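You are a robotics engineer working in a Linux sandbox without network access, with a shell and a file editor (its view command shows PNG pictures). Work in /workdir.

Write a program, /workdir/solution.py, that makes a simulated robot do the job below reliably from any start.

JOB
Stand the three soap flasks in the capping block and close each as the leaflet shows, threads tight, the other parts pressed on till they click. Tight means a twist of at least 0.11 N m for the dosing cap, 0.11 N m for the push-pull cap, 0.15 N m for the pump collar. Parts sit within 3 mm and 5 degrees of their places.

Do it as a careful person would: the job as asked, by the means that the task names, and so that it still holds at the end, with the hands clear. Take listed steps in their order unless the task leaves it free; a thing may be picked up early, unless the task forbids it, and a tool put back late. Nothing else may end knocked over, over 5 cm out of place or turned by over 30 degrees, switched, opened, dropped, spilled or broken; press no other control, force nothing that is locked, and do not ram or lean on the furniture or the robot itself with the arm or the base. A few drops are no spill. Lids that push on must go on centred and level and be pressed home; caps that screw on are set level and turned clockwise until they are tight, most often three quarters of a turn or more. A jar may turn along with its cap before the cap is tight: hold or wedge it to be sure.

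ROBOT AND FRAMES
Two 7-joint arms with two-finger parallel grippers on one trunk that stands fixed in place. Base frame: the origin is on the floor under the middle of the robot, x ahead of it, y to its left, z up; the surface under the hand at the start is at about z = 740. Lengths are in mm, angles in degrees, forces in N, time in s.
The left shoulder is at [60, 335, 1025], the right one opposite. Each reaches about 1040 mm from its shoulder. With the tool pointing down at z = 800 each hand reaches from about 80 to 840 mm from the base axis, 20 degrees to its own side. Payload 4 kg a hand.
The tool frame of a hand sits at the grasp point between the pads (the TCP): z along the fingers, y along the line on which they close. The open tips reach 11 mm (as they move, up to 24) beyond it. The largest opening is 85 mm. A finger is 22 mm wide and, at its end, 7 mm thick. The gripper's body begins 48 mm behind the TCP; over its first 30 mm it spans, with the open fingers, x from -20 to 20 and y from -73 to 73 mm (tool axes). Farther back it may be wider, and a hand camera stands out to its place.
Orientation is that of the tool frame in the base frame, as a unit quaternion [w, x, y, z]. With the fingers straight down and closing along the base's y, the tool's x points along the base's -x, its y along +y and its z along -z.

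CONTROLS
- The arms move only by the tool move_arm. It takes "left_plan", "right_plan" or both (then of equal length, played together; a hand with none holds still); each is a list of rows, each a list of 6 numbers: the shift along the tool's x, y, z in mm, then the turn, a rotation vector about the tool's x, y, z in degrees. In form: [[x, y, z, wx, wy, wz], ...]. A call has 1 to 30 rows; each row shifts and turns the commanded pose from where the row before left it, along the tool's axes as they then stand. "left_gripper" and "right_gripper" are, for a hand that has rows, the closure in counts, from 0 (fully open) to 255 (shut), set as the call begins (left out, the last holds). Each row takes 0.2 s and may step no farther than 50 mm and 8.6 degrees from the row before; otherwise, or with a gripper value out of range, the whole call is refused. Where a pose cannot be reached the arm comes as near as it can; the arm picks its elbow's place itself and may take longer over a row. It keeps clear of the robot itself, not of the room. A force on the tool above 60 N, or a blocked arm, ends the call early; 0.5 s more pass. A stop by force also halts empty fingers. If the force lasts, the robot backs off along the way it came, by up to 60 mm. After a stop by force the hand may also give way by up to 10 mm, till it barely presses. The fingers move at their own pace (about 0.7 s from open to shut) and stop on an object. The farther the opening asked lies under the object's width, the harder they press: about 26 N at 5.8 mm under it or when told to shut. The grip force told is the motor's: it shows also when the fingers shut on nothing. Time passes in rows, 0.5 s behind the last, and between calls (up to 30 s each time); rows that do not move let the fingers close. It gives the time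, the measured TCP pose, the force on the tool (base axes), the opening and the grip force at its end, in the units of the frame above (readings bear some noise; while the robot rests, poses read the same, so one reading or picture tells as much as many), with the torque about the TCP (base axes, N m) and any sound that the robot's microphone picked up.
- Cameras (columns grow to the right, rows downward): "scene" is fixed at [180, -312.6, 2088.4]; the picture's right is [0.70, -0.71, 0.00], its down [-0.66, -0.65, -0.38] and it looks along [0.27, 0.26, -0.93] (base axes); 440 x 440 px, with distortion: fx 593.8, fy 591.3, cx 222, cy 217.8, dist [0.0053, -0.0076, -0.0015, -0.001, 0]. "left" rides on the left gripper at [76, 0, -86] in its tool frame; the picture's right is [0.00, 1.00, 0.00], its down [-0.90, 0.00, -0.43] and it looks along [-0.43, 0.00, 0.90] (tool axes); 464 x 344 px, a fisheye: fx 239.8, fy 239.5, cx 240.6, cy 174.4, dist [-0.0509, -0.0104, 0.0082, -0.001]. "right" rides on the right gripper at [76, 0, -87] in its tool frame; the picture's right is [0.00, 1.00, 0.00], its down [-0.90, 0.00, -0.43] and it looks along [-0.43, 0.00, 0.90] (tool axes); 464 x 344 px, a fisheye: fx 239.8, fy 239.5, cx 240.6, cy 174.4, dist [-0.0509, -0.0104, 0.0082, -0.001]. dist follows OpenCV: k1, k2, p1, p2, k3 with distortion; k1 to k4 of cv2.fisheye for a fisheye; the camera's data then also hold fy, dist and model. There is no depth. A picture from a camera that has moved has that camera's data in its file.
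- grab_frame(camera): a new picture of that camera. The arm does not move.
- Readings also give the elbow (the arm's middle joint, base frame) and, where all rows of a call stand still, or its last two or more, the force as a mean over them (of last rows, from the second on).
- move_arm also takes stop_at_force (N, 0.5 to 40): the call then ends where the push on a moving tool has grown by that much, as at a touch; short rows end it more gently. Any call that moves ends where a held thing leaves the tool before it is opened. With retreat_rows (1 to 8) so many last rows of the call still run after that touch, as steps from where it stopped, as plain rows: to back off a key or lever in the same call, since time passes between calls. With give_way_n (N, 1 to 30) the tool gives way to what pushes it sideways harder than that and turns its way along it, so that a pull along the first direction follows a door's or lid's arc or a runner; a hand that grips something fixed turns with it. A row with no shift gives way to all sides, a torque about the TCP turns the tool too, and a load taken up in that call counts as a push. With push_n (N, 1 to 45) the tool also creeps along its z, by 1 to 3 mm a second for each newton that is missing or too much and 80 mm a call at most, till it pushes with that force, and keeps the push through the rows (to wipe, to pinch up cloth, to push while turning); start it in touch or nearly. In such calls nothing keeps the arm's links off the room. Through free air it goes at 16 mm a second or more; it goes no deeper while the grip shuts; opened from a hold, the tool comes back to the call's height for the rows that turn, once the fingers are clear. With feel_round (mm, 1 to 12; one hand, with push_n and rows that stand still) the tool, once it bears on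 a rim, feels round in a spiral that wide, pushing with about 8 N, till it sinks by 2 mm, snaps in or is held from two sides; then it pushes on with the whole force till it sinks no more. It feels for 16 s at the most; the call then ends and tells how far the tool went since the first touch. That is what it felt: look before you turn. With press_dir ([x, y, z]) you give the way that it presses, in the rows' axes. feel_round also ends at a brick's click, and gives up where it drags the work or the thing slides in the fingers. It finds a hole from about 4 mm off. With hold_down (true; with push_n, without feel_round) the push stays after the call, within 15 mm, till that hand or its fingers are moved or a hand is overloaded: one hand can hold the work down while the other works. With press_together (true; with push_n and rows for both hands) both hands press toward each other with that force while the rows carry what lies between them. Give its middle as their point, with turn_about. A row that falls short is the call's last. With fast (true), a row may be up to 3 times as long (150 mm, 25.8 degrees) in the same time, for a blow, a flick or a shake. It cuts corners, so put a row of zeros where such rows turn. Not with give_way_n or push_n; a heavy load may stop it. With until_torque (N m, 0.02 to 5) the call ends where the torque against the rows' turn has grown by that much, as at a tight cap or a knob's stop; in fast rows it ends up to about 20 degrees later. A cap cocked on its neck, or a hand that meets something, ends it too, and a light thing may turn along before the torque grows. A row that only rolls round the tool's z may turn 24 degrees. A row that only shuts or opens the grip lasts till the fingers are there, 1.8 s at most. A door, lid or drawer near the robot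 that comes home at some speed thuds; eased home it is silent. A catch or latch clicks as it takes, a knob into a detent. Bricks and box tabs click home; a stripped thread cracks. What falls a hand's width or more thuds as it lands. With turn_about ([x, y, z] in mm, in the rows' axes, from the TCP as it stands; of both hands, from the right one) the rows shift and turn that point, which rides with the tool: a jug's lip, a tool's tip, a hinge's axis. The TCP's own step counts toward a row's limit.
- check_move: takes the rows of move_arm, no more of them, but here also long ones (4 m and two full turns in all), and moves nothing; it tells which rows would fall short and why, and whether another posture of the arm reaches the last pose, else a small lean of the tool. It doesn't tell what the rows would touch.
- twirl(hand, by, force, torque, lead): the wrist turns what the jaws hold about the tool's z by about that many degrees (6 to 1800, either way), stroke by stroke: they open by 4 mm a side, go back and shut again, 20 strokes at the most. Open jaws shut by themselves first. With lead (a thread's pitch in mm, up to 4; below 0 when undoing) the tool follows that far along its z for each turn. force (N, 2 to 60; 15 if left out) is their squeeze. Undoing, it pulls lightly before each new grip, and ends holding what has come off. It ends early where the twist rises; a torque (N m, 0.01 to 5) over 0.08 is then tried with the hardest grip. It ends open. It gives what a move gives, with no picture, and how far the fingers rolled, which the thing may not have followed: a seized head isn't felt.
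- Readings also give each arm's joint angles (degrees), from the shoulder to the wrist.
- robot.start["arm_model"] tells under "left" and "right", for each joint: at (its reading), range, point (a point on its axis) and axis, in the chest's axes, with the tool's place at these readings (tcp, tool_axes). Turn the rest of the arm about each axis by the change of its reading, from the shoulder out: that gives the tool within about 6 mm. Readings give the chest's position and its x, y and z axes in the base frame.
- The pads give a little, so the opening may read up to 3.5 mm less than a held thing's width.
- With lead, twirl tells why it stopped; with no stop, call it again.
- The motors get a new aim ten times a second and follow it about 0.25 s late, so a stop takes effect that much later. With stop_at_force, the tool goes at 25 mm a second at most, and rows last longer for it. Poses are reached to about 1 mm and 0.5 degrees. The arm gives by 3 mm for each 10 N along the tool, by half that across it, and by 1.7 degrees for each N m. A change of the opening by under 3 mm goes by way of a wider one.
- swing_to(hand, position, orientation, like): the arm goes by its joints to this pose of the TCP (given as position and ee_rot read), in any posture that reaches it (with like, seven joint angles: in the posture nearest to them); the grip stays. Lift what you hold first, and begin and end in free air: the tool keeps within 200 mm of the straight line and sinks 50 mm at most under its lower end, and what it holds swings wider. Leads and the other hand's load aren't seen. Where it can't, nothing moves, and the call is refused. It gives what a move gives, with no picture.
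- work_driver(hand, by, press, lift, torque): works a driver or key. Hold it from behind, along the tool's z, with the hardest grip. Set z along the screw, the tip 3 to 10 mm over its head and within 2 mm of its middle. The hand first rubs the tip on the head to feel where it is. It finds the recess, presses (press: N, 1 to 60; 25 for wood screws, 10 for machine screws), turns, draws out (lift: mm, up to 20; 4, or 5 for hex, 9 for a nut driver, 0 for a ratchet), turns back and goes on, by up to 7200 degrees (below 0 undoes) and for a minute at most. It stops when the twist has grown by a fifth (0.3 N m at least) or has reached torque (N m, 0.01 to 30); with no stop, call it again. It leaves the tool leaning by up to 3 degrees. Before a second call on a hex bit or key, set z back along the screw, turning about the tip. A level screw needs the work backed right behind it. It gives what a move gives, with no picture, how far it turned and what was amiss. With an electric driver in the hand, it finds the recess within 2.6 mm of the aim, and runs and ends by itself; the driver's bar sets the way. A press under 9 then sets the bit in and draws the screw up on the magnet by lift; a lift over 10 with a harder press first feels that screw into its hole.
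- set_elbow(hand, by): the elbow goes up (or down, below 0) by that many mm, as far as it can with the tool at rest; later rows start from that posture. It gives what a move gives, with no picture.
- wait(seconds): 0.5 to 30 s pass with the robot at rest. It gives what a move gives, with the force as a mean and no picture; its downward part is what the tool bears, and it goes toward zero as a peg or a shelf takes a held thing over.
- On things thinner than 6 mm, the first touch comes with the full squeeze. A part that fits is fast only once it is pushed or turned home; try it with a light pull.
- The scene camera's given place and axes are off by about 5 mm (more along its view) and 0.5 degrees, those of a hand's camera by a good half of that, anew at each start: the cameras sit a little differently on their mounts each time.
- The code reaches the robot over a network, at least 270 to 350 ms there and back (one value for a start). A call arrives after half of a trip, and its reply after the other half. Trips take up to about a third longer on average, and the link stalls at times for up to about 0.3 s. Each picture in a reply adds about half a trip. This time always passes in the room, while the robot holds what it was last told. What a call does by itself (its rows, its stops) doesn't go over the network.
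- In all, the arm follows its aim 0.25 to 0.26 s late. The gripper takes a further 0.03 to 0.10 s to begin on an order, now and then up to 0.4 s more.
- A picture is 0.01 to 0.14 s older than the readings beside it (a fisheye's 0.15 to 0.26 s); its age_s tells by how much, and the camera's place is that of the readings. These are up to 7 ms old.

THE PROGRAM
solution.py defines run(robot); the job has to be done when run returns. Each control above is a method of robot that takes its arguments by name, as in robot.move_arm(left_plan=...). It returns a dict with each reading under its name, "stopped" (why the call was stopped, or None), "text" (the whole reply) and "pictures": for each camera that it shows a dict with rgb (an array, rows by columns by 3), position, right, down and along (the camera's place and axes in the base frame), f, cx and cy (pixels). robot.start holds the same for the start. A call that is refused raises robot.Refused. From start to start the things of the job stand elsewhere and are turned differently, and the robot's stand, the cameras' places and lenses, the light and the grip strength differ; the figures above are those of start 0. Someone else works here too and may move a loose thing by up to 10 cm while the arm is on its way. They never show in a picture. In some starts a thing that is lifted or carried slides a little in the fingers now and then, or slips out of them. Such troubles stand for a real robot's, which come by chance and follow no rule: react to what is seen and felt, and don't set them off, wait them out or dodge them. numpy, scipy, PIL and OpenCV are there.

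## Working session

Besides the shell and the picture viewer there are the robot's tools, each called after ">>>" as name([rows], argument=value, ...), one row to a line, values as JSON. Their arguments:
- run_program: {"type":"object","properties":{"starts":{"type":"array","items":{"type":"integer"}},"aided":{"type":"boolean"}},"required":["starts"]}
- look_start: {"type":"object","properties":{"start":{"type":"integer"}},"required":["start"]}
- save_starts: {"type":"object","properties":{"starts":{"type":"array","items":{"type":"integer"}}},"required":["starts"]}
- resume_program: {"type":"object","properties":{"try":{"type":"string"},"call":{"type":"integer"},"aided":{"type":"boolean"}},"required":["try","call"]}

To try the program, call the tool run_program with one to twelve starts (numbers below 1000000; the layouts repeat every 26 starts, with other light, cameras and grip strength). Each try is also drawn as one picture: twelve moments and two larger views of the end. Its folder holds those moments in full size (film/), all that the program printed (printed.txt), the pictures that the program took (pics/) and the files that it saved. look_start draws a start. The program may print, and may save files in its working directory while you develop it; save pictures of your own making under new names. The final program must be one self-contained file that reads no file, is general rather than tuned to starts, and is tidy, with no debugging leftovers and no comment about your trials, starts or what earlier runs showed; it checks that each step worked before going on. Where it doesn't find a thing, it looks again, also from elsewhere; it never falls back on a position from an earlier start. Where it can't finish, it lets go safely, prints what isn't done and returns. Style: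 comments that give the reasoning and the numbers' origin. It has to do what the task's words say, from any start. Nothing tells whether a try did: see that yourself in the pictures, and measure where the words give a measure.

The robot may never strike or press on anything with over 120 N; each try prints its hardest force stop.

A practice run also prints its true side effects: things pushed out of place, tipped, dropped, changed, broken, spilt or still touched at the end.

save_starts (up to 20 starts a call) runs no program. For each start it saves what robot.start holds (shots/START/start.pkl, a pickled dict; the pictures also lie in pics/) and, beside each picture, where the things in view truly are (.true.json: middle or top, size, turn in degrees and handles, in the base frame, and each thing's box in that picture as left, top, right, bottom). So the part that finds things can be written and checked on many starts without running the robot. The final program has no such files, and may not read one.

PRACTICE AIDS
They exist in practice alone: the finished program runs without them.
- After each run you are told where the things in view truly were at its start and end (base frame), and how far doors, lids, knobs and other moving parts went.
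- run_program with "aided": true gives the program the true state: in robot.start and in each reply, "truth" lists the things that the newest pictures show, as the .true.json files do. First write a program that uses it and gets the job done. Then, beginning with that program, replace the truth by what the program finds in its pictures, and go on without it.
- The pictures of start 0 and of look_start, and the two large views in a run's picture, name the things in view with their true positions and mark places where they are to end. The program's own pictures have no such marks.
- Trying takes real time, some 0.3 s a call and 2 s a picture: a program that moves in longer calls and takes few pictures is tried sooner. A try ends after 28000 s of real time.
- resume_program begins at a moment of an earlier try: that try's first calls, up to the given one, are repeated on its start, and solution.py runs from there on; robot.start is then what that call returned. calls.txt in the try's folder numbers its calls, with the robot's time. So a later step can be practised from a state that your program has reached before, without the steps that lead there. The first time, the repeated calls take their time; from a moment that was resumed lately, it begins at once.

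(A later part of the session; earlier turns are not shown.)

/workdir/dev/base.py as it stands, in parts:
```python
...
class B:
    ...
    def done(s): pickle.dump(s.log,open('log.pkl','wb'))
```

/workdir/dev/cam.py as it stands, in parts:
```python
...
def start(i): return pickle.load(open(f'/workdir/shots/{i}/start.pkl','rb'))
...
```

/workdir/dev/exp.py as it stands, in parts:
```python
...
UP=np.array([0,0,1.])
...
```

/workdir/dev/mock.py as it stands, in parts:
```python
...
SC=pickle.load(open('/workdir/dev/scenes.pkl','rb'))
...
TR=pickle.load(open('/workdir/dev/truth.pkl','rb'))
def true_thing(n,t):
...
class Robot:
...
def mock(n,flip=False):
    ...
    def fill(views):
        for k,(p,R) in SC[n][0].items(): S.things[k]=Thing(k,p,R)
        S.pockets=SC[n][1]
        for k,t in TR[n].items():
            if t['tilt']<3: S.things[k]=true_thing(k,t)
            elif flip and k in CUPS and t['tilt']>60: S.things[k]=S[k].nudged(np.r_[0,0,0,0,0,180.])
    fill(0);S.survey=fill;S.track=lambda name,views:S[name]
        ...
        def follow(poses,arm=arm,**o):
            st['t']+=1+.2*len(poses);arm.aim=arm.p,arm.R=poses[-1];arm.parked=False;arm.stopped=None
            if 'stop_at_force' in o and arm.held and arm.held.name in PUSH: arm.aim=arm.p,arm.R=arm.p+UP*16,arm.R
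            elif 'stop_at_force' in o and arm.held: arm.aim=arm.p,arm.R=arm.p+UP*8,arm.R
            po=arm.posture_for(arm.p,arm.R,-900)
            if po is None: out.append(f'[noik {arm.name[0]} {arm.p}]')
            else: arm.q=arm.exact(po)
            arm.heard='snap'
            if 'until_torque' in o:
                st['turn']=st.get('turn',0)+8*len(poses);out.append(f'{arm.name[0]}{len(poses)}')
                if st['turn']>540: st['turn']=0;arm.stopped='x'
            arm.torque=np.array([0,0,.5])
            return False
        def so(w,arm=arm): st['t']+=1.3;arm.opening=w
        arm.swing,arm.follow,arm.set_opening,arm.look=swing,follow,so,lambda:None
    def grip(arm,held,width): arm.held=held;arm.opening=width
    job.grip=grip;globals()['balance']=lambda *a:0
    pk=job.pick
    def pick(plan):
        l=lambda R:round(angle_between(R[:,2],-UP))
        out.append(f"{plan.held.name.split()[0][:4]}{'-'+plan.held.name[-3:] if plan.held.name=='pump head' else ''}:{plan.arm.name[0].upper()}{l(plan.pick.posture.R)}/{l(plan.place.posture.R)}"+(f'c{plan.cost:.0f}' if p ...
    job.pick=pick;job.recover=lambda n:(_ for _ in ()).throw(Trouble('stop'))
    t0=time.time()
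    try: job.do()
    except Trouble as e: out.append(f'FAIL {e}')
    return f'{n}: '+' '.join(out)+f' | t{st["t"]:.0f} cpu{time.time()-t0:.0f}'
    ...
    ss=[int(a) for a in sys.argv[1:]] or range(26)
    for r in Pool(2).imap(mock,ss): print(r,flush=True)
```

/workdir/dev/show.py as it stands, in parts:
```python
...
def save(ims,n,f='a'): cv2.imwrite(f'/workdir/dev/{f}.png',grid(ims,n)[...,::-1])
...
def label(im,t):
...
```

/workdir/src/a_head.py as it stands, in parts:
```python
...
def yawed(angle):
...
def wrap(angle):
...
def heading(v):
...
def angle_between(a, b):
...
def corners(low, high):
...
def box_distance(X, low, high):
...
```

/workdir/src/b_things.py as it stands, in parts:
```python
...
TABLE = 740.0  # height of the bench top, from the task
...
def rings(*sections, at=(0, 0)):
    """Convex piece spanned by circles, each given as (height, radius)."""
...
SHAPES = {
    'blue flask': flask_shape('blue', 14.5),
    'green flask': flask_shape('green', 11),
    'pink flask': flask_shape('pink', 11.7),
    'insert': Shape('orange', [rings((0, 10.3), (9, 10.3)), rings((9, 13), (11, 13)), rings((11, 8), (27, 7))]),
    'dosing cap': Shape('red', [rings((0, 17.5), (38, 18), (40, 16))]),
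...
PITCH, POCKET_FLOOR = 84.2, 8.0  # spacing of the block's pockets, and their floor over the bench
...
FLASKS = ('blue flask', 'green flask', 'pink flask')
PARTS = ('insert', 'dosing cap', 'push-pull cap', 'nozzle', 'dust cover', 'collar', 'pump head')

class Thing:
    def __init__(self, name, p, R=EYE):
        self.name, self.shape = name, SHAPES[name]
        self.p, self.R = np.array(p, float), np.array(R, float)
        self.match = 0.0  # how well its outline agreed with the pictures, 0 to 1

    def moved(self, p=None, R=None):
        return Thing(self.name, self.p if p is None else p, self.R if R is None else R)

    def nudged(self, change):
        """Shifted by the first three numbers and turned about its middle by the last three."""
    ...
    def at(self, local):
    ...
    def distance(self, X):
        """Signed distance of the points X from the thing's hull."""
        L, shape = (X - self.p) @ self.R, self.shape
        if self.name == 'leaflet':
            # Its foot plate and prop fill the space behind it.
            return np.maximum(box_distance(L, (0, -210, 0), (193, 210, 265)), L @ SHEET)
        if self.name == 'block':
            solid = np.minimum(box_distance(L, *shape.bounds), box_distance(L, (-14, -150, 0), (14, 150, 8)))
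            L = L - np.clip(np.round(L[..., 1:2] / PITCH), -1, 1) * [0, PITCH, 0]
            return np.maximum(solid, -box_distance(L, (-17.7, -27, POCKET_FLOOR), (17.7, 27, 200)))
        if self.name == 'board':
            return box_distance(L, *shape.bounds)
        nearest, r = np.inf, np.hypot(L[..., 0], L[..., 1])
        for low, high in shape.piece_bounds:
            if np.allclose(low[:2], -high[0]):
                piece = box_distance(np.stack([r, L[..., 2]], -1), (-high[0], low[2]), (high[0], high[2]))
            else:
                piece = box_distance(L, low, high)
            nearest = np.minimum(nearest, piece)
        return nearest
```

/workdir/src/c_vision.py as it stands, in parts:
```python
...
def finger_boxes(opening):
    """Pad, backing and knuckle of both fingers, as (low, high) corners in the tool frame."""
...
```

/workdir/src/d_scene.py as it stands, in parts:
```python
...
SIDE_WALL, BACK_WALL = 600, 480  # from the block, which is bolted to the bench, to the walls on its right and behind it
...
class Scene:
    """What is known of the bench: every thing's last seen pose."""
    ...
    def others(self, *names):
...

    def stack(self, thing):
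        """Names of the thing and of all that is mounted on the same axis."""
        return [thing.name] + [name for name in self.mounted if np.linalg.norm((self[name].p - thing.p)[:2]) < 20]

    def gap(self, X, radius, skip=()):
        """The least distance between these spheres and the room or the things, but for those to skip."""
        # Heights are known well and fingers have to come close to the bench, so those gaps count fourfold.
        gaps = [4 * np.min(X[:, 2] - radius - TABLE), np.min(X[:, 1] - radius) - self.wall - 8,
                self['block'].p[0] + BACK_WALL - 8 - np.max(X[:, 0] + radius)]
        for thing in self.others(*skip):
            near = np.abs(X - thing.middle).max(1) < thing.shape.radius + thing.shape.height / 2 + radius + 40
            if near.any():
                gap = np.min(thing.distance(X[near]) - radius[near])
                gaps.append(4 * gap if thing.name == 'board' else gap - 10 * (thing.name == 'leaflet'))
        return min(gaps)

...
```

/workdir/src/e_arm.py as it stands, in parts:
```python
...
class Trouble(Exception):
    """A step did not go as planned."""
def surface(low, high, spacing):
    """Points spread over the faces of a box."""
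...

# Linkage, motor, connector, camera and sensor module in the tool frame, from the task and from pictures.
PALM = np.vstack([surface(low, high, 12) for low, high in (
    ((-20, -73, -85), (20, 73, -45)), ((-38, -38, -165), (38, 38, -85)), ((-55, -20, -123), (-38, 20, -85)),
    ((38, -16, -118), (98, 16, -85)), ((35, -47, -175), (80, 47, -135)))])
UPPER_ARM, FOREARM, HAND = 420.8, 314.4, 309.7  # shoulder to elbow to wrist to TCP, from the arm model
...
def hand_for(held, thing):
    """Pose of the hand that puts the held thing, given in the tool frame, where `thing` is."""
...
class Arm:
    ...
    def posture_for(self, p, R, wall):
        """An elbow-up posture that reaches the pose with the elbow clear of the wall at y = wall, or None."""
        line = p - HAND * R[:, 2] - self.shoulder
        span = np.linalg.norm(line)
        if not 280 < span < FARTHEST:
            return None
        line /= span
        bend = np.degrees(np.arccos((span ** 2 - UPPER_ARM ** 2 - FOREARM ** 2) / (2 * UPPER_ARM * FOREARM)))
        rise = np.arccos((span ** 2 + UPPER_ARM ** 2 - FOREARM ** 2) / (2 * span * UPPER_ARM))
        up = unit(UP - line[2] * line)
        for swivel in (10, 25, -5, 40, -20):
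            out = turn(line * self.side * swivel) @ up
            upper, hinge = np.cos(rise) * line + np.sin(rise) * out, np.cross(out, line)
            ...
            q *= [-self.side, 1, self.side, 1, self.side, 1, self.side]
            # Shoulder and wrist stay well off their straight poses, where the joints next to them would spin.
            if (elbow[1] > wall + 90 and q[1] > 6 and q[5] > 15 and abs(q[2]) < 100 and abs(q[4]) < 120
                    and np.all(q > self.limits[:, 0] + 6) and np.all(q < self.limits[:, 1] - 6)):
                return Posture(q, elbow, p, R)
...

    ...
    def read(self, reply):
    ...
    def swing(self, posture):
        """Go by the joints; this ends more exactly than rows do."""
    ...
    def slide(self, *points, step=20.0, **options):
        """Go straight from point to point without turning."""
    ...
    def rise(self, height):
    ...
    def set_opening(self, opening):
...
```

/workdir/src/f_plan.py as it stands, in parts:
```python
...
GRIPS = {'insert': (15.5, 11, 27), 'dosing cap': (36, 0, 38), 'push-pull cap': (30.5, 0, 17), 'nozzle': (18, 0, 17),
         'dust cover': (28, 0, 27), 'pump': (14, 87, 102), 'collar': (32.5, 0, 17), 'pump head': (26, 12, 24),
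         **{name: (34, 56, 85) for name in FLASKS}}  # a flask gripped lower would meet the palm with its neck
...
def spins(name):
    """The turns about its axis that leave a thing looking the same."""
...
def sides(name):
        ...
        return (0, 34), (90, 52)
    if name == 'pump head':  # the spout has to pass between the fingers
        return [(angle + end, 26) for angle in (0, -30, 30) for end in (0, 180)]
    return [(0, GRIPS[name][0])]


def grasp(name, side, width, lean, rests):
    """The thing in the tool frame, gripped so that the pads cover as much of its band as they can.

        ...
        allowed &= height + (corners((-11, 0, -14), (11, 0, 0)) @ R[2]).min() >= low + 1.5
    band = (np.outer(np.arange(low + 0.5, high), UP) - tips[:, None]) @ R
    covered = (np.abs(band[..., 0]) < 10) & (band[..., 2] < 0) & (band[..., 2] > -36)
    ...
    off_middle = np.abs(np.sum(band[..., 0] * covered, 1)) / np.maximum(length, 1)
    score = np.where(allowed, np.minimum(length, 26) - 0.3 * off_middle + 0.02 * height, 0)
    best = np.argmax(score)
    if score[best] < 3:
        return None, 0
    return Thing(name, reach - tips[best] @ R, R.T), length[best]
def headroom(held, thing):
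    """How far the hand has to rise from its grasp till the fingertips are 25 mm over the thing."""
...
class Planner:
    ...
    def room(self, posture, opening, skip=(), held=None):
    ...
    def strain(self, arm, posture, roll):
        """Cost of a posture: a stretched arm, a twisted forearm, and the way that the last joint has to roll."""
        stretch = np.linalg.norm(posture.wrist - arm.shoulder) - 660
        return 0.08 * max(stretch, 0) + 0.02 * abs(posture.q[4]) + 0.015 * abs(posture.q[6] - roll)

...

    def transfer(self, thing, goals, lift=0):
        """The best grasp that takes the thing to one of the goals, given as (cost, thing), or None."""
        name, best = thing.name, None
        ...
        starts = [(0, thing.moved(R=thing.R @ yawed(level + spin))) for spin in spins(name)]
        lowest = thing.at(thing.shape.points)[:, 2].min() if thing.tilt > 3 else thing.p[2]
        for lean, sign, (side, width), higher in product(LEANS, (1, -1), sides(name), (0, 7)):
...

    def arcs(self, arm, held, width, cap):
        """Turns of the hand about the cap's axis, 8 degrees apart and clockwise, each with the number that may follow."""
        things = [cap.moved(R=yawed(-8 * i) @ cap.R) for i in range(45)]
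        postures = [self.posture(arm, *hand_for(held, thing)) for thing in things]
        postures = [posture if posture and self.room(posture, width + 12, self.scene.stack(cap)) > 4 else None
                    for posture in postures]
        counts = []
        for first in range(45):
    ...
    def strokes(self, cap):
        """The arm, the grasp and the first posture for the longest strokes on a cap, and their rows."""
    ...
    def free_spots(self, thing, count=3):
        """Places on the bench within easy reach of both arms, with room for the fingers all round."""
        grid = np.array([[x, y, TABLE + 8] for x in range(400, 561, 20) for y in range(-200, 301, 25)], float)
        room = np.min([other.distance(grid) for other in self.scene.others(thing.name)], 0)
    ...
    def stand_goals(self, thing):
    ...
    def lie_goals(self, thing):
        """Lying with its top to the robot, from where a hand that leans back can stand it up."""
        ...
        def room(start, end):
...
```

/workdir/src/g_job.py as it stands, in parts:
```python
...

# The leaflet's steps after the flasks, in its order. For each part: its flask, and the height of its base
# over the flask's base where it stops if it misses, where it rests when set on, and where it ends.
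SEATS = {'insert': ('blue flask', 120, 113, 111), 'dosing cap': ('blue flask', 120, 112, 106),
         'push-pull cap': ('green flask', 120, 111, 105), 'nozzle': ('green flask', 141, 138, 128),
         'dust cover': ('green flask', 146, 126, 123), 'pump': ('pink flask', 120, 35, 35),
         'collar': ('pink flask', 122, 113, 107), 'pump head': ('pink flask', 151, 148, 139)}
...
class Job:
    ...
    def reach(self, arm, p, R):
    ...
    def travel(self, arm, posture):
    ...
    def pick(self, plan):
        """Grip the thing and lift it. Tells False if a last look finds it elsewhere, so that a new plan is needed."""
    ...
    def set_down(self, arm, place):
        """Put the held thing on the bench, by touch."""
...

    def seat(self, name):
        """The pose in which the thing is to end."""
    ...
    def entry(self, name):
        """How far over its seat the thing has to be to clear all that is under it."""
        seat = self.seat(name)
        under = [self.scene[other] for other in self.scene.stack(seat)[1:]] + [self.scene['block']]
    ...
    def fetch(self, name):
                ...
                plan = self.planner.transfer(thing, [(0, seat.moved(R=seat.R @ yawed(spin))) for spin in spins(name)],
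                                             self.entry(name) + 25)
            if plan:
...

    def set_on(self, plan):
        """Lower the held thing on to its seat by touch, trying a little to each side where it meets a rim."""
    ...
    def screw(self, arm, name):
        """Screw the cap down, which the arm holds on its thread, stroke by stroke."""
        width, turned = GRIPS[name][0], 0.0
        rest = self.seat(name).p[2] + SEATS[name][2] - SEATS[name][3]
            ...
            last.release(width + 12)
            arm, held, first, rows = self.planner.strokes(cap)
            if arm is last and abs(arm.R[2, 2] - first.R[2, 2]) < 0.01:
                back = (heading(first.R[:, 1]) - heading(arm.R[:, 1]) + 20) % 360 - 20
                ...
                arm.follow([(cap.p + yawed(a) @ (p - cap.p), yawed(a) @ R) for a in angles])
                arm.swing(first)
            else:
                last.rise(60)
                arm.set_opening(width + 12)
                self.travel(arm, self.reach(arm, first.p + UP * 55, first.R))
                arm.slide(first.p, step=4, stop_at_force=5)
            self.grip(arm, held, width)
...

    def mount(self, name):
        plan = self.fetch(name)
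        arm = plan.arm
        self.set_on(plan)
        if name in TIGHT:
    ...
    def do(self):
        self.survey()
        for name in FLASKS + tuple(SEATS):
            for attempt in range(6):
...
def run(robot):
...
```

```bash
cd /workdir && python - <<'E'
p='/workdir/src/f_plan.py';s=open(p).read()
s=s.replace('''        things = [cap.moved(R=yawed(-8 * i) @ cap.R) for i in range(45)]
        postures = [self.posture(arm, *hand_for(held, thing)) for thing in things]
        postures = [posture if posture and self.room(posture, width + 12, self.scene.stack(cap)) > 4 else None
                    for posture in postures]
''','''        postures, stack = [], self.scene.stack(cap)
        for i in range(45):
            p, R = hand_for(held, cap.moved(R=yawed(-8 * i) @ cap.R))
            posture = self.posture(arm, p + UP * headroom(held, cap), R) and self.posture(arm, p, R)
            postures.append(posture if posture and self.room(posture, width + 12, stack) > 4 else None)
''')
open(p,'w').write(s)
p='/workdir/src/g_job.py';s=open(p).read()
s=s.replace('''            arm, held, first, rows = self.planner.strokes(cap)
''','''            arm, held, first, rows = strokes = strokes or self.planner.strokes(cap)
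''').replace("width, turned = GRIPS[name][0], 0.0","width, turned, strokes = GRIPS[name][0], 0.0, None")
s=s.replace('''                arm.swing(first)
''','''                arm.swing(self.reach(arm, p_first, first.R))
''').replace('''            if arm is last and''','''            p_first = cap.p - first.R @ held.p
            if arm is last and''').replace('''                last.rise(60)
                arm.set_opening(width + 12)
                self.travel(arm, self.reach(arm, first.p + UP * 55, first.R))
                arm.slide(first.p, step=4''','''                last.rise(headroom(held, cap))
                arm.set_opening(width + 12)
                self.travel(arm, self.reach(arm, p_first + UP * headroom(held, cap), first.R))
                arm.slide(p_first, step=4''')
open(p,'w').write(s)
E
cd dev && python - <<'E'
import cProfile,pstats,mock
cProfile.run('print(mock.mock(2))','prof')
pstats.Stats('prof').sort_stats('cumtime').print_stats(28)
E
```

```text
2: blue:L12/12 gree:L0/0 pink:L0/0 inse:R12/12 dosi:R46/46 r6 l24 l24 l24 push:R0/0 r24 r24 r24 nozz:R0/0 dust:R0/0 pump:R12/12 coll:R36/36 r1 r24 r24 r24 pump-ead:R0/0 | t551 cpu50
Mon Dec 21 17:56:39 2026    prof

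         6483282 function calls (6483272 primitive calls) in 49.763 seconds

   Ordered by: cumulative time
   List reduced from 279 to 28 due to restriction <28>

   ncalls  tottime  percall  cumtime  percall filename:lineno(function)
        1    0.000    0.000   49.763   49.763 {built-in method builtins.exec}
        1    0.000    0.000   49.763   49.763 <string>:1(<module>)
        1    0.000    0.000   49.763   49.763 /workdir/dev/mock.py:21(mock)
        1    0.000    0.000   49.760   49.760 <string>:1411(do)
       11    0.000    0.000   48.691    4.426 <string>:1394(mount)
     6315    0.073    0.000   40.874    0.006 <string>:961(room)
     6315    7.766    0.001   37.400    0.006 <string>:551(gap)
       11    0.002    0.000   27.722    2.520 <string>:1292(fetch)
      287    0.046    0.000   24.011    0.084 <string>:1093(swing_room)
       24    0.001    0.000   23.997    1.000 <string>:1188(travel)
       28    0.003    0.000   19.920    0.711 <string>:1113(route)
      226    0.011    0.000   19.800    0.088 <string>:1117(room)
       11    0.040    0.004   16.643    1.513 <string>:991(transfer)
      250    0.068    0.000   15.949    0.064 <string>:969(choose)
   438799   14.831    0.000   14.831    0.000 {method 'reduce' of 'numpy.ufunc' objects}
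    29912    2.250    0.000   13.512    0.000 <string>:158(distance)
   105278    0.200    0.000   12.666    0.000 {method 'max' of 'numpy.ndarray' objects}
       11    0.001    0.000   11.795    1.072 <string>:1312(set_on)
       11    0.000    0.000   11.070    1.006 /workdir/dev/mock.py:53(pick)
       11    0.001    0.000   11.067    1.006 <string>:1231(pick)
        3    0.004    0.001    9.125    3.042 <string>:1360(screw)
       27    0.064    0.002    6.940    0.257 <string>:1022(arcs)
        3    0.006    0.002    6.171    2.057 <string>:1036(strokes)
    55474    3.305    0.000    5.969    0.000 <string>:61(box_distance)
       87    0.005    0.000    5.598    0.064 /workdir/dev/mock.py:31(swing)
     8075    0.950    0.000    4.495    0.001 <string>:777(posture_for)
```

```bash
cd /workdir && python - <<'E'
p='/workdir/src/d_scene.py';s=open(p).read()
s=s.replace('''        gaps = [4 * np.min(X[:, 2] - radius - TABLE), np.min(X[:, 1] - radius) - self.wall - 8,
                self['block'].p[0] + BACK_WALL - 8 - np.max(X[:, 0] + radius)]
        for thing in self.others(*skip):
            near = np.abs(X - thing.middle).max(1) < thing.shape.radius + thing.shape.height / 2 + radius + 40
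            if near.any():
''','''        under = X[:, 2] - radius
        gaps = [4 * (under.min() - TABLE), np.min(X[:, 1] - radius) - self.wall - 8,
                self['block'].p[0] + BACK_WALL - 8 - np.max(X[:, 0] + radius)]
        for thing in self.others(*skip):
            x, y, z = thing.middle
            size = thing.shape.radius + thing.shape.height / 2 + 35
            near = np.flatnonzero(under < z + (size if thing.R[2, 2] < 0.99 else thing.shape.height / 2 + 35))
            near = near[np.hypot(X[near, 0] - x, X[near, 1] - y) < size + radius[near]]
            if len(near):
''')
open(p,'w').write(s)
p='/workdir/src/b_things.py';s=open(p).read()
s=s.replace("if np.allclose(low[:2], -high[0]):","if abs(low[0] + high[1]) < 0.01:  # a round piece")
open(p,'w').write(s)
E
cd dev && time python mock.py
```

```text
0: blue:L0/0 gree:L0/0 pink:L0/0 inse:L0/0 dosi:R24/24 l24 l24 l24 push:L0/0 l10 l24 l24 l24 nozz:L0/0 dust:L0/0 pump:R12/12 coll:R0/0 r20 r24 r24 pump-ead:R12/12 | t532 cpu17
1: blue:L0/0 gree:L0/0 pink:L0/0 inse:R46/46c22 dosi:R24/24 l24 l24 l24 push:L24/24 l1 l24 l24 l24 nozz:R12/12c26 dust:R17/0* dust:L46/46c29* dust:L12/12 pump:R12/12 coll:R12/12 r7 l24 l24 l24 pump-ead:L12/12 | t634 cpu24
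2: blue:L12/12 gree:L0/0 pink:L0/0 inse:R12/12 dosi:R46/46 r6 l24 l24 l24 push:R0/0 r24 r24 r24 nozz:R0/0 dust:R0/0 pump:R12/12 coll:R36/36 r1 r24 r24 r24 pump-ead:R0/0 | t551 cpu25
3: blue:L0/0 gree:L0/0 pink:R0/0 inse:R12/12 dosi:R15/18* dosi:R34/56* dosi:L0/0 l24 l24 l24 push:R12/12 r15 r17 r17 r17 r17 nozz:L12/12 dust:L12/12 pump:R12/12 coll:R0/0 r19 r24 r24 r24 pump-ead:R0/0 | t616 cpu27
4: blue:L12/12 gree:L24/24 pink:R12/12 inse:L12/12 dosi:R46/46c24 r3 l15 l15 l15 l15 l15 push:R12/12 r3 r13 r13 r13 r13 r13 nozz:R24/24 dust:R24/24 pump:R24/24 coll:R36/36 r4 r17 r17 r17 r17 pump-ead:R24/24 | t593 cpu23
5: blue:L0/0 gree:L12/12 pink:L12/12 inse:L0/0 dosi:R24/24 r2 l24 l24 l24 push:R36/36 r14 l24 l24 l24 nozz:R36/36 [tight r -6 t405] dust:R24/24 pump:R12/12 coll:R12/12 r14 r24 r24 r24 pump-ead:R0/0 | t603 cpu24
6: blue:L0/0 gree:L24/24 pink:L0/0 inse:R36/36 FAIL stop | t183 cpu16
7: blue:L0/0 gree:L0/0 pink:L24/24 inse:R12/12 dosi:R24/24 r4 l24 l24 l24 push:L12/12 l17 l17 l17 l17 nozz:R12/12 dust:R46/46 pump:R12/12 coll:R12/12 r9 r24 r24 r24 pump-ead:R0/0 | t568 cpu19
8: blue:L0/0 gree:L0/0 pink:L12/12 inse:L0/0 dosi:L0/0 l1 l24 l24 l24 push:L0/0 l9 l24 l24 l24 FAIL stop | t323 cpu18
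9: blue:L0/0 gree:L12/12 pink:L0/0 inse:L0/0 dosi:L0/0 l19 l24 l24 l24 push:R0/0 r4 r24 r24 r24 FAIL stop | t331 cpu27
10: blue:L0/0 gree:L0/0 pink:R0/0 inse:R7/0* inse:L44/46* inse:L0/0 dosi:L0/0 l24 l24 l24 push:L24/24 l1 l24 l24 l24 FAIL stop | t385 cpu19
11: blue:L0/0 gree:L0/0 pink:L0/0 inse:R12/12 dosi:R24/24 r6 l24 l24 l24 push:L0/0 l11 l24 l24 l24 nozz:R0/0 dust:R24/24 pump:R12/12 coll:R0/0 r23 r24 r24 pump-ead:R0/0 | t524 cpu16
12: blue:L12/12 gree:L0/0 pink:L12/12 inse:R24/24c29 dosi:R46/46c26 r4 l24 l24 l24 push:R12/12 r2 l24 l24 l24 nozz:L12/12 dust:L12/12 pump:R12/12 coll:R12/12 r8 r24 r24 r24 pump-ead:R24/24 | t584 cpu25
13: blue:L0/0 gree:L0/0 pink:L0/0 inse:L0/0 dosi:R36/36 l24 l24 l24 push:L12/12 l4 l24 l24 l24 FAIL stop | t360 cpu12
14: blue:L0/0 gree:L0/0 pink:L0/0 inse:L0/0 dosi:L0/0 l11 l24 l24 l24 FAIL stop | t252 cpu6
15: blue:L0/0 gree:L0/0 pink:L0/0 inse:R24/24 dosi:R36/36 r9 l24 l24 l24 push:R12/12 r12 l24 l24 l24 nozz:L0/0 dust:L0/0c22 pump:R12/12 coll:R12/12 r6 r24 r24 r24 pump-ead:R0/0 | t580 cpu24
16: blue:L0/0 gree:L0/0 pink:L0/0 inse:L12/12 FAIL stop | t179 cpu20
17: blue:L0/0 gree:L12/12 pink:L0/0* pink:R0/0 inse:L12/12 dosi:L12/12 l18 l24 l24 l24 push:R24/24 r15 r17 r17 r17 r17 nozz:R13/0* nozz:R0/0* nozz:R0/0* nozz:R0/0* nozz:R0/0* nozz:R0/0* nozz:R0/0* nozz:R0/0* FAIL stop | t542 cpu15
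18: blue:L0/0 gree:L0/0 pink:R0/0 FAIL stop | t146 cpu11
19: blue:L12/12 gree:L12/12 pink:L24/24* pink:L12/12 inse:R24/24 dosi:R24/24 r2 l24 l24 l24 push:L0/0 l10 l24 l24 l24 FAIL stop | t392 cpu18
20: blue:L0/0 gree:L0/0 pink:L12/12 inse:L12/12 dosi:R12/12 r6 l24 l24 l24 push:R0/0 r5 r24 r24 r24 nozz:R12/12 dust:R0/0 pump:R12/12 coll:R12/12 r16 r24 r24 r24 pump-ead:R0/0 | t560 cpu16
21: blue:L0/0 gree:L0/0 pink:L24/24 inse:L12/12 dosi:R24/24 l24 l24 l24 push:R12/12 r5 r17 r17 r17 r17 nozz:R12/12 dust:R12/12 pump:R24/24 coll:R12/12 r11 r24 r24 r24 pump-ead:R12/12 | t557 cpu16
22: blue:L0/0 gree:L0/0 pink:L0/0 inse:R12/12 dosi:R24/24 r2 l24 l24 l24 push:R24/24 r13 l24 l24 l24 nozz:R24/24 dust:L0/0 pump:R12/12 coll:R0/0 r24 r24 r24 pump-ead:L0/0 | t562 cpu19
23: blue:L12/12 gree:L0/0 pink:L24/24 inse:R12/12 dosi:R16/18* dosi:L44/46* dosi:L0/0 l4 l24 l24 l24 push:L12/12 l17 l17 l17 l17 nozz:R12/12 dust:R12/12 pump:R12/12 coll:R12/12 r9 r24 r24 r24 pump-ead:R12/12 | t628 cpu17
24: blue:L0/0 gree:L0/0 pink:L12/12 inse:R24/24 dosi:R24/24 r2 l24 l24 l24 push:R46/46 r5 l24 l24 l24 nozz:R36/36 dust:R12/12 pump:R12/12 coll:R12/12 r8 r24 r24 r24 pump-ead:R12/12 | t590 cpu17
dosing cap: there is no room to grip the dosing cap; trying again
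nozzle: there is no room to grip the nozzle; trying again
nozzle: there is no room to grip the nozzle; trying again
nozzle: there is no room to grip the nozzle; trying again
nozzle: the nozzle could not be gripped as it has to be; trying again
25: blue:L0/0 gree:L0/0 pink:L0/0 FAIL stop | t142 cpu9
real	4m3.089s
user	7m46.278s
sys	0m2.575s
```

```bash
cd /workdir/dev && cat > lay.py <<'E'
from mock import *
import show
def scene(n):
    job=Job(Robot(n));S=job.scene
    for k,(p,R) in SC[n][0].items(): S.things[k]=Thing(k,p,R)
    S.pockets=SC[n][1]
    for k,t in TR[n].items():
        if t['tilt']<3: S.things[k]=true_thing(k,t)
    return job
COL={'blue':(80,120,255),'green':(0,170,0),'pink':(255,120,180),'orange':(255,120,0),'red':(230,0,0),'yellow':(230,200,0),'navy':(0,0,200),'mint':(80,230,160),'black':(0,0,0),'white':(255,255,255),'wood':(200,160,110),'block':(140,90,40),'paper':(220,220,200)}
def draw(S,k=0.5):
    im=np.full((int(900*k),int(1250*k),3),150,'u1');f=lambda P:np.c_[(620-P[:,1])*k,(1200-P[:,0])*k].round().astype('i4')
    for t in sorted(S.things.values(),key=lambda t:t.name not in('board','block','leaflet')):
        for pc in ([corners((0,-210,0),(193,210,0))] if t.name=='leaflet' else t.shape.pieces): cv2.fillConvexPoly(im,cv2.convexHull(f(t.at(pc))),COL[t.shape.colour])
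    x=S['block'].p[0]+480;cv2.polylines(im,[f(np.array([[300,S.wall],[x,S.wall],[x,600]]))],False,(0,0,0))
    return im
if __name__=='__main__':
    ims=[]
    for a in sys.argv[1:]:
        n,name=a.split(':');n=int(n);job=scene(n);S=job.scene;name=[k for k in S.things if k.startswith(name)][0];t=S[name]
        print(n,name,t.p,round(t.tilt),t.R[:,2],[(o.name,round(float(o.distance(t.middle)))) for o in S.others(name) if o.distance(t.middle)<70],'wall',round(t.p[1]-S.wall))
        ims.append(show.label(draw(S,.36),a))
    show.save(ims,3)
E
python lay.py 6:dos 16:dos 18:ins 25:ins 8:noz 10:noz 13:noz 19:noz 14:push 17:noz 9:noz 1:noz
```

```text
6 dosing cap [750.  28. 740.] 0 [ 0. -0.  1.] [('block', 54), ('leaflet', 66), ('nozzle', 49)] wall 527
16 dosing cap [666.  99. 740.] 0 [0. 0. 1.] [('block', 19), ('leaflet', 66)] wall 599
18 insert [728. -13. 740.] 0 [0. 0. 1.] [('block', 32), ('nozzle', 41)] wall 537
25 insert [717.  -8. 740.] 0 [0. 0. 1.] [('block', 20)] wall 493
8 nozzle [742. 104. 740.] 0 [0. 0. 1.] [('block', 46)] wall 604
10 nozzle [733.  61. 740.] 0 [0. 0. 1.] [('block', 37), ('leaflet', 69)] wall 610
13 nozzle [ 790. -326.  750.] 0 [ 0. -0.  1.] [('board', 9), ('tube', 32)] wall 173
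19 nozzle [739. 108. 740.] 0 [0. 0. 1.] [('block', 41), ('green flask', 39)] wall 657
14 push-pull cap [621.9 -43.2 763.5] 175 [-0.1  0.  -1. ] [('block', -2), ('board', 54)] wall 458
17 nozzle [ 520.8 -476.8  751. ] 103 [ 0.9  0.3 -0.2] [('board', 25)] wall 122
9 nozzle [615.  40. 748.] 0 [ 0. -0.  1.] [('block', 9), ('insert', 69)] wall 591
1 nozzle [720. -40. 740.] 0 [ 0. -0.  1.] [('block', 28), ('board', 57), ('push-pull cap', 65)] wall 459
```

View /workdir/dev/a.png

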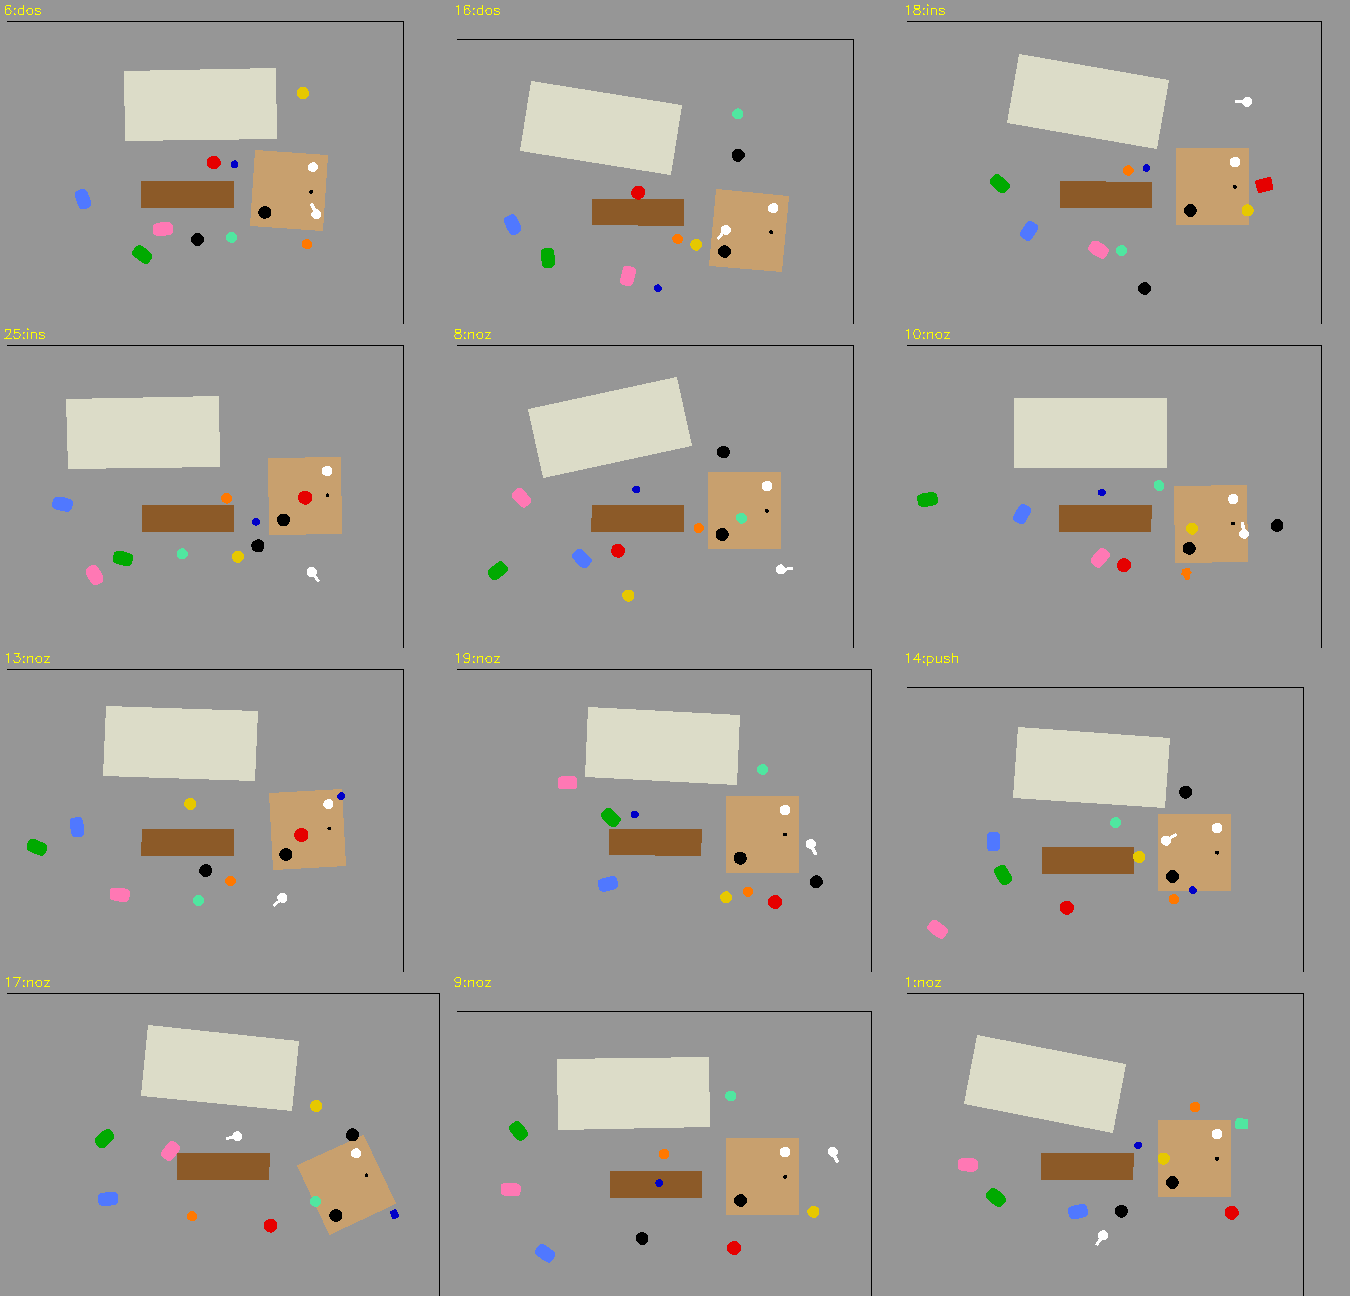

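```bash
cd /workdir && python - <<'E'
p='/workdir/src/e_arm.py';s=open(p).read()
s=s.replace('''# Linkage, motor, connector, camera and sensor module in the tool frame, from the task and from pictures.
PALM = np.vstack([surface(low, high, 12) for low, high in (
    ((-20, -73, -85), (20, 73, -45)), ((-38, -38, -165), (38, 38, -85)), ((-55, -20, -123), (-38, 20, -85)),
''','''# Motor, linkage, connector, camera and sensor module in the tool frame, from the task and from pictures.
PALM = np.vstack([rings(*[(z, 38) for z in range(-165, -84, 16)])] + [surface(low, high, 12) for low, high in (
    ((-20, -73, -85), (20, 73, -45)), ((-55, -20, -123), (-38, 20, -85)),
''')
open(p,'w').write(s)

p='/workdir/src/d_scene.py';s=open(p).read()
s=s.replace('''    def stack(self, thing):''','''    def copy(self, *without):
        scene = Scene()
        scene.things = {thing.name: thing for thing in self.others(*without)}
        scene.pockets, scene.mounted = self.pockets, list(self.mounted)
        return scene

    def loose(self):
        return [self[name] for name in FLASKS + PARTS if name in self.things and name not in self.mounted]

    def seat(self, name):
        """The pose in which the thing is to end."""
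        block = self['block']
        if name in FLASKS:
            return Thing(name, block.at([0, self.pockets[name], POCKET_FLOOR]), block.R @ yawed(90))
        flask, _, _, home = SEATS[name]
        return Thing(name, self[flask].p + UP * home, block.R @ yawed(180))

    def entry(self, name):
        """How far over its seat the thing has to be to clear all that is under it."""
        seat = self.seat(name)
        under = [self[other] for other in self.stack(seat)[1:]] + [self['block']]
        return max(thing.p[2] + thing.shape.height for thing in under) - seat.p[2]

    def stack(self, thing):''')
open(p,'w').write(s)

p='/workdir/src/g_job.py';s=open(p).read()
i=s.index("# The leaflet's steps");j=s.index("PUSH = ")
seats=s[i:j];s=s[:i]+s[j:]
i=s.index("    def seat(self");j=s.index("    def set_on(")
s=s[:i]+'''    def put_aside(self, name):
        """Take the thing to a free place, standing if that can be done. Tells False if it cannot be gripped."""
        plan = self.planner.aside(self.scene[name])
        if plan and self.pick(plan):
            self.set_down(plan.arm, plan.place)
        return bool(plan)

    def make_room(self, name):
        """Change something so that the thing, or its seat, can be got at."""
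        thing, seat = self.scene[name], self.scene.seat(name)
        # A thing that stands free already gains nothing by being moved, so then its seat is what is hemmed in.
        free = thing.tilt < 4 and any(np.linalg.norm(p - thing.p) < 15 for _, p in self.planner.free_spots(thing))
        if not free and self.put_aside(name):
            return
        spot = (seat if free else thing).middle
        for other in sorted(self.scene.loose(), key=lambda other: other.distance(spot)):
            if other.name != name and other.distance(spot) < (120 if other.name in FLASKS else 50) and self.put_aside(other.name):
                return
        self.drag(name)

    def drag(self, name):
        raise Trouble(f'there is no room to grip the {name}')

    def fetch(self, name):
        """Get the thing into a hand, in a grasp that suits its seat; it is set down and gripped anew as needed."""
        for _ in range(8):
            plan = self.planner.to_seat(self.scene[name])
            if not plan:
                self.make_room(name)
            elif self.pick(plan):
                return plan
        raise Trouble(f'the {name} could not be gripped as it has to be')

    def clear_block(self):
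        """Parts that the flasks would hem in, once they stand in the block, are moved away while there is room."""
        for _ in range(10):
            name = self.planner.hemmed_in()
            if name is None:
                return
            self.make_room(name)

'''+s[j:]
s=s.replace("self.seat(","self.scene.seat(").replace("self.entry(","self.scene.entry(")
s=s.replace('''    def mount(self, name):
''','''    def mount(self, name):
        if name in FLASKS:
            self.clear_block()
''').replace("for name in FLASKS + tuple(SEATS):","for name in ORDER:")
open(p,'w').write(s)

p='/workdir/src/b_things.py';s=open(p).read()
s=s.replace("\n\nclass Thing:",seats+"ORDER = FLASKS + tuple(SEATS)\n\n\nclass Thing:",1)
open(p,'w').write(s)

p='/workdir/src/f_plan.py';s=open(p).read()
s=s.replace('''    score = np.where(allowed, np.minimum(length, 26) - 0.3 * off_middle + 0.02 * height, 0)
    best = np.argmax(score)
    if score[best] < 3:
''','''    score = np.where(allowed & (length >= 4), np.minimum(length, 26) - 0.3 * off_middle + 0.02 * height, 0)
    best = np.argmax(score)
    if score[best] <= 0:
''')
s=s.replace('''    def arcs(self''','''    def to_seat(self, thing):
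        """The plan that takes the thing straight to its seat. One that lies or leans is stood up first, if it can stand."""
        seat = self.scene.seat(thing.name)
        if thing.tilt < 4 or thing.name == 'pump':
            goals = [(0, seat.moved(R=seat.R @ yawed(spin))) for spin in spins(thing.name)]
            return self.transfer(thing, goals, self.scene.entry(thing.name) + 25)
        return None

    def aside(self, thing):
        standing = thing.name != 'pump' and self.transfer(thing, self.stand_goals(thing), 30)
        return standing or self.transfer(thing, self.lie_goals(thing), 30)

    def hemmed_in(self):
        """Rehearse the steps; returns the first part near the block that would be hard to grip when its turn comes."""
        future = Planner(self.scene.copy(), self.arms)
        for name in ORDER:
            if name in self.scene.mounted:
                continue
            if name in PARTS and self.scene['block'].distance(self.scene[name].middle) < 120:
                plan = future.to_seat(self.scene[name])
                if not plan or plan.pick.cost + 0.2 * angle_between(plan.pick.posture.R[:, 2], -UP) > 14:
                    return name
            future.scene.things[name] = future.scene.seat(name)
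            future.scene.mounted.append(name)
        return None

    def arcs(self''')
open(p,'w').write(s)
p='/workdir/dev/mock.py';s=open(p).read()
s=s.replace("job.recover=lambda n:(_ for _ in ()).throw(Trouble('stop'))","job.recover=lambda n:(_ for _ in ()).throw(Trouble('stop'));globals()['print']=lambda *a:out.append('<'+str(a[0])[:70]+'>')")
s=s.replace("            elif flip","            elif t['tilt']<30: S.things[k]=Thing(k,np.array(t['centre'])-UP*SHAPES[k].height/2).nudged(np.r_[0,0,0,t['tilt'],0,0])\n            elif flip")
s=s.replace("print(r,flush=True)","sys.stdout.write(r+'\\n')").replace(";out.append(f'{arm.name[0]}{len(poses)}')","")
open(p,'w').write(s)
E
cd dev && time python mock.py 1 6 8 9 10 13 14 16 17 18 19 25
```

```text
1: nozz:R12/12* blue:L0/0 gree:L0/0 pink:L0/0 inse:R36/36 dosi:R24/24 push:L24/24 nozz:L0/0 dust:R17/0* dust:L46/46c29* dust:L12/12 pump:R12/12 coll:R12/12 pump-ead:L12/12 | t661 cpu28
6: dosi:L24/24* blue:L0/0 gree:L24/24 pink:L0/0 inse:R36/36 dosi:L0/0 push:R46/46 nozz:R36/36 dust:L0/0 pump:R12/12 coll:R12/12 pump-ead:R12/12 | t615 cpu32
8: nozz:L12/12* blue:L0/0 gree:L0/0 pink:L12/12 inse:L0/0 dosi:L0/0 push:L0/0 nozz:L0/0 dust:L24/24 pump:R12/12 coll:R24/24 pump-ead:R12/12 | t581 cpu29
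9: <blue flask: there is no room to grip the nozzle; trying again> FAIL stop | t53 cpu15
10: nozz:L12/12* blue:L0/0 gree:L0/0 pink:L12/12 inse:L7/0* inse:L44/46* inse:L0/0 dosi:L0/0 push:L24/24 nozz:L0/0 dust:R12/12 pump:R12/12 coll:R12/12 pump-ead:R12/12 | t648 cpu30
13: blue:L0/0 gree:L0/0 pink:L0/0 inse:L0/0 dosi:R36/36 push:L12/12 <nozzle: there is no room to grip the nozzle; trying again> FAIL stop | t360 cpu27
14: push:R2/12c26* blue:L0/0 gree:L0/0 pink:L0/0 inse:L0/0 dosi:L0/0 push:L0/0 nozz:L12/12 dust:L12/12 pump:R12/12 coll:R36/36 pump-ead:R0/0 | t573 cpu31
16: dosi:L0/0* blue:L0/0 gree:L0/0 pink:L0/0 inse:L12/12 dosi:L0/0 push:L0/0 nozz:L0/0 dust:R36/36 pump:R12/12 coll:R12/12 pump-ead:R12/12 | t577 cpu42
17: pump-ead:L24/24* blue:L0/0 gree:L12/12 pink:L0/0* pink:R0/0 inse:L12/12 dosi:L12/12 push:R24/24 nozz:R13/0* nozz:R0/0* nozz:R0/0* nozz:R0/0* nozz:R0/0* nozz:R0/0* nozz:R0/0* nozz:R0/0* <nozzle: the nozzle could not be gripped as it has to be; trying again> FAIL stop | t577 cpu28
18: inse:L24/24* nozz:L24/24* blue:L0/0 gree:L0/0 pink:R0/0 inse:L0/0 dosi:R2/0* dosi:L46/46c27* dosi:L12/12 push:R12/12 nozz:L0/0 dust:L0/0 pump:R12/12 coll:R12/12 <pump head: there is no room to grip the pump head; trying again> FAIL stop | t658 cpu29
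19: nozz:L12/12* blue:L12/12 gree:L12/12 pink:L24/24* pink:L12/12 inse:R24/24 dosi:R24/24 push:L0/0 nozz:L0/0 dust:R24/24 pump:R12/12 coll:R12/12 pump-ead:R12/12 | t651 cpu24
25: inse:L24/24* blue:L0/0 gree:L0/0 pink:L0/0 inse:L0/0 dosi:R36/36 push:L0/0 nozz:L24/24 dust:L12/12 pump:R24/24 coll:R12/12 pump-ead:R12/12 | t580 cpu21
real	2m56.489s
user	5m31.199s
sys	0m1.220s
```

```bash
cd /workdir && python - <<'E'
p='/workdir/src/f_plan.py';s=open(p).read()
s=s.replace("for angle in (0, -30, 30) for end in (0, 180)]","for angle in (0, -25, 25, -50, 50) for end in (0, 180)]")
s=s.replace('''    band = (np.outer''','''    if name == 'pump head':
        spout = (np.linspace([10, 0, 19.5], [32, 0, 19.5], 8) - tips[:, None]) @ R + reach
        allowed &= np.min([box_distance(spout, *box).min(1) for box in finger_boxes(width)], 0) > 4
    band = (np.outer''')
open(p,'w').write(s)
E
cd dev && cat > t2.py <<'E'
from lay import *
job=scene(17);P=job.planner;S=job.scene
t=P.lie_goals(S['nozzle'])[4][1];print(t.p,t.R)
S.things['nozzle']=t
g=P.stand_goals(t)[0][1]
for n in('nozzle','collar','dust cover','insert','push-pull cap'):
  t=P.lie_goals(S[n])[4][1];g=P.stand_goals(t)[0][1]
  st=t.moved(R=t.R@yawed(heading(t.R[2])))
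  for lean in(36,46,56):
    h,l=grasp(n,0,GRIPS[n][0],lean,[(st,742),(g,742)]);print(n,lean,l,h and h.p)
job=scene(18);p=job.planner.aside(job.scene['pump head']);print(job.scene['pump head'].p,job.scene['pump head'].R[:,0],p and (p.cost,p.held.p,p.held.R))
E
python t2.py
```

```text
[ 489.  -200.   749.2] [[-0. -0. -1.]
 [ 0. -1.  0.]
 [-1.  0.  0.]]
nozzle 36 7 [-3.7  0.  32.5]
nozzle 46 6 [-6.5  0.  31.7]
nozzle 56 6 [-10.5   0.   29.9]
collar 36 12 [-9.3  0.  27.6]
collar 46 13 [-11.4   0.   25.9]
collar 56 13 [-13.3   0.   25. ]
dust cover 36 19 [-6.9  0.  29.6]
dust cover 46 21 [-10.    0.   27.6]
dust cover 56 22 [-12.7   0.   26.1]
insert 36 9 [-12.8   0.   38.2]
insert 46 9 [-17.2   0.   36.4]
insert 56 11 [-20.5   0.   33. ]
push-pull cap 36 11 [-8.5  0.  28.3]
push-pull cap 46 12 [-10.7   0.   26.7]
push-pull cap 56 13 [-13.3   0.   25.1]
[ 918.3 -342.5  740. ] [0.1 1.  0. ] (np.float64(27.458182839896573), array([-15. ,  -0. ,  37.4]), array([[ 0.5, -0.6,  0.6],
       [-0.8, -0.6,  0. ],
       [ 0.4, -0.5, -0.8]]))
```

```bash
cd /workdir && python - <<'E'
p='/workdir/src/e_arm.py';s=open(p).read()
s=s.replace('''            # Shoulder and wrist stay''','''            if abs(q[4]) > 100:  # the wrist bends the other way instead of twisting so far
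                q[4:] = wrap(q[4:] * [1, -1, 1] + [180, 0, 180])
            # Shoulder and wrist stay''').replace("q[5] > 15 and abs(q[2]) < 100 and abs(q[4]) < 120","abs(q[5]) > 15 and abs(q[2]) < 100")
open(p,'w').write(s)
p='/workdir/src/f_plan.py';s=open(p).read()
s=s.replace("for y in range(-200, 301, 25)]","for y in range(-140, 221, 20)]")
s=s.replace("return 0.08 * max(stretch, 0) + 0.02 * abs(posture.q[4]) + 0.015 * abs(posture.q[6] - roll)","return 0.08 * max(stretch, 0) + 0.02 * abs(posture.q[4]) + 3 * (posture.q[5] < 0) + 0.015 * abs(posture.q[6] - roll)")
s=s.replace("a twisted forearm, and","a twisted or back-bent wrist, and")
s=s.replace('''    def transfer(self, thing, goals, lift=0):
        """The best grasp that takes the thing to one of the goals, given as (cost, thing), or None."""''','''    def transfer(self, thing, goals, lift, rock=0):
        """The best grasp that takes the thing to one of the goals, given as (cost, thing), or None.

        rock: by how much the pads may be askew to the thing, which they then tip as they close.
        """''')
s=s.replace('''        lowest = thing''','''        if rock:
            starts = [(0, start.nudged(np.r_[0, 0, 0, start.R[:, 0] * angle])) for _, start in starts for angle in (rock, -rock)]
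        lowest = thing''')
s=s.replace('''        standing = thing.name != 'pump' and self.transfer(thing, self.stand_goals(thing), 30)
        return standing or self.transfer(thing, self.lie_goals(thing), 30)
''','''        """The plan that stands the thing in a free place, or else lays it there so that it can be stood up."""
        stand, lie = self.stand_goals(thing), self.lie_goals(thing)
        if thing.name == 'pump':
            return self.transfer(thing, lie, 30)
        if thing.tilt < 30:
            return self.transfer(thing, stand, 30) or self.transfer(thing, stand, 30, rock=14)
        return self.transfer(thing, stand, 30) or self.transfer(thing, lie, 30)
''')
open(p,'w').write(s)
E
cd dev && time python mock.py 13 17 18 3
```

```text
13: blue:L0/0 gree:L0/0 pink:L0/0 inse:L0/0 dosi:R36/36 push:L12/12 nozz:R18/12c24* nozz:L0/0 dust:L0/0 pump:R12/12 coll:R24/24 pump-ead:L12/12 | t608 cpu32
17: pump-ead:L24/24* blue:L0/0 gree:L12/12 pink:L0/0* pink:R0/0 inse:L12/12 dosi:L12/12 push:R24/24 nozz:R13/0* nozz:L44/46* nozz:L12/12 dust:R12/12 pump:R12/12 coll:R5/12* coll:R0/0 pump-ead:R12/12 | t722 cpu28
18: inse:L24/24* nozz:L24/24* blue:L0/0 gree:L0/0 pink:R0/0 inse:L0/0 dosi:R2/0* dosi:L44/46* dosi:L0/0 push:R12/12 nozz:L12/12 dust:L12/12 pump:R12/12 coll:R12/12 pump-ead:R46/46c25 | t684 cpu26
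3: blue:L0/0 gree:L0/0 pink:R0/0 inse:R12/12 dosi:R15/18* dosi:L44/46* dosi:L0/0 push:R12/12 [noik r [660.8   2.  887.4]] [tight r -7 t372] nozz:L12/12 dust:L12/12 pump:R12/12 coll:R0/0 pump-ead:R0/0 | t635 cpu24
real	0m56.531s
user	1m48.836s
sys	0m0.888s
```

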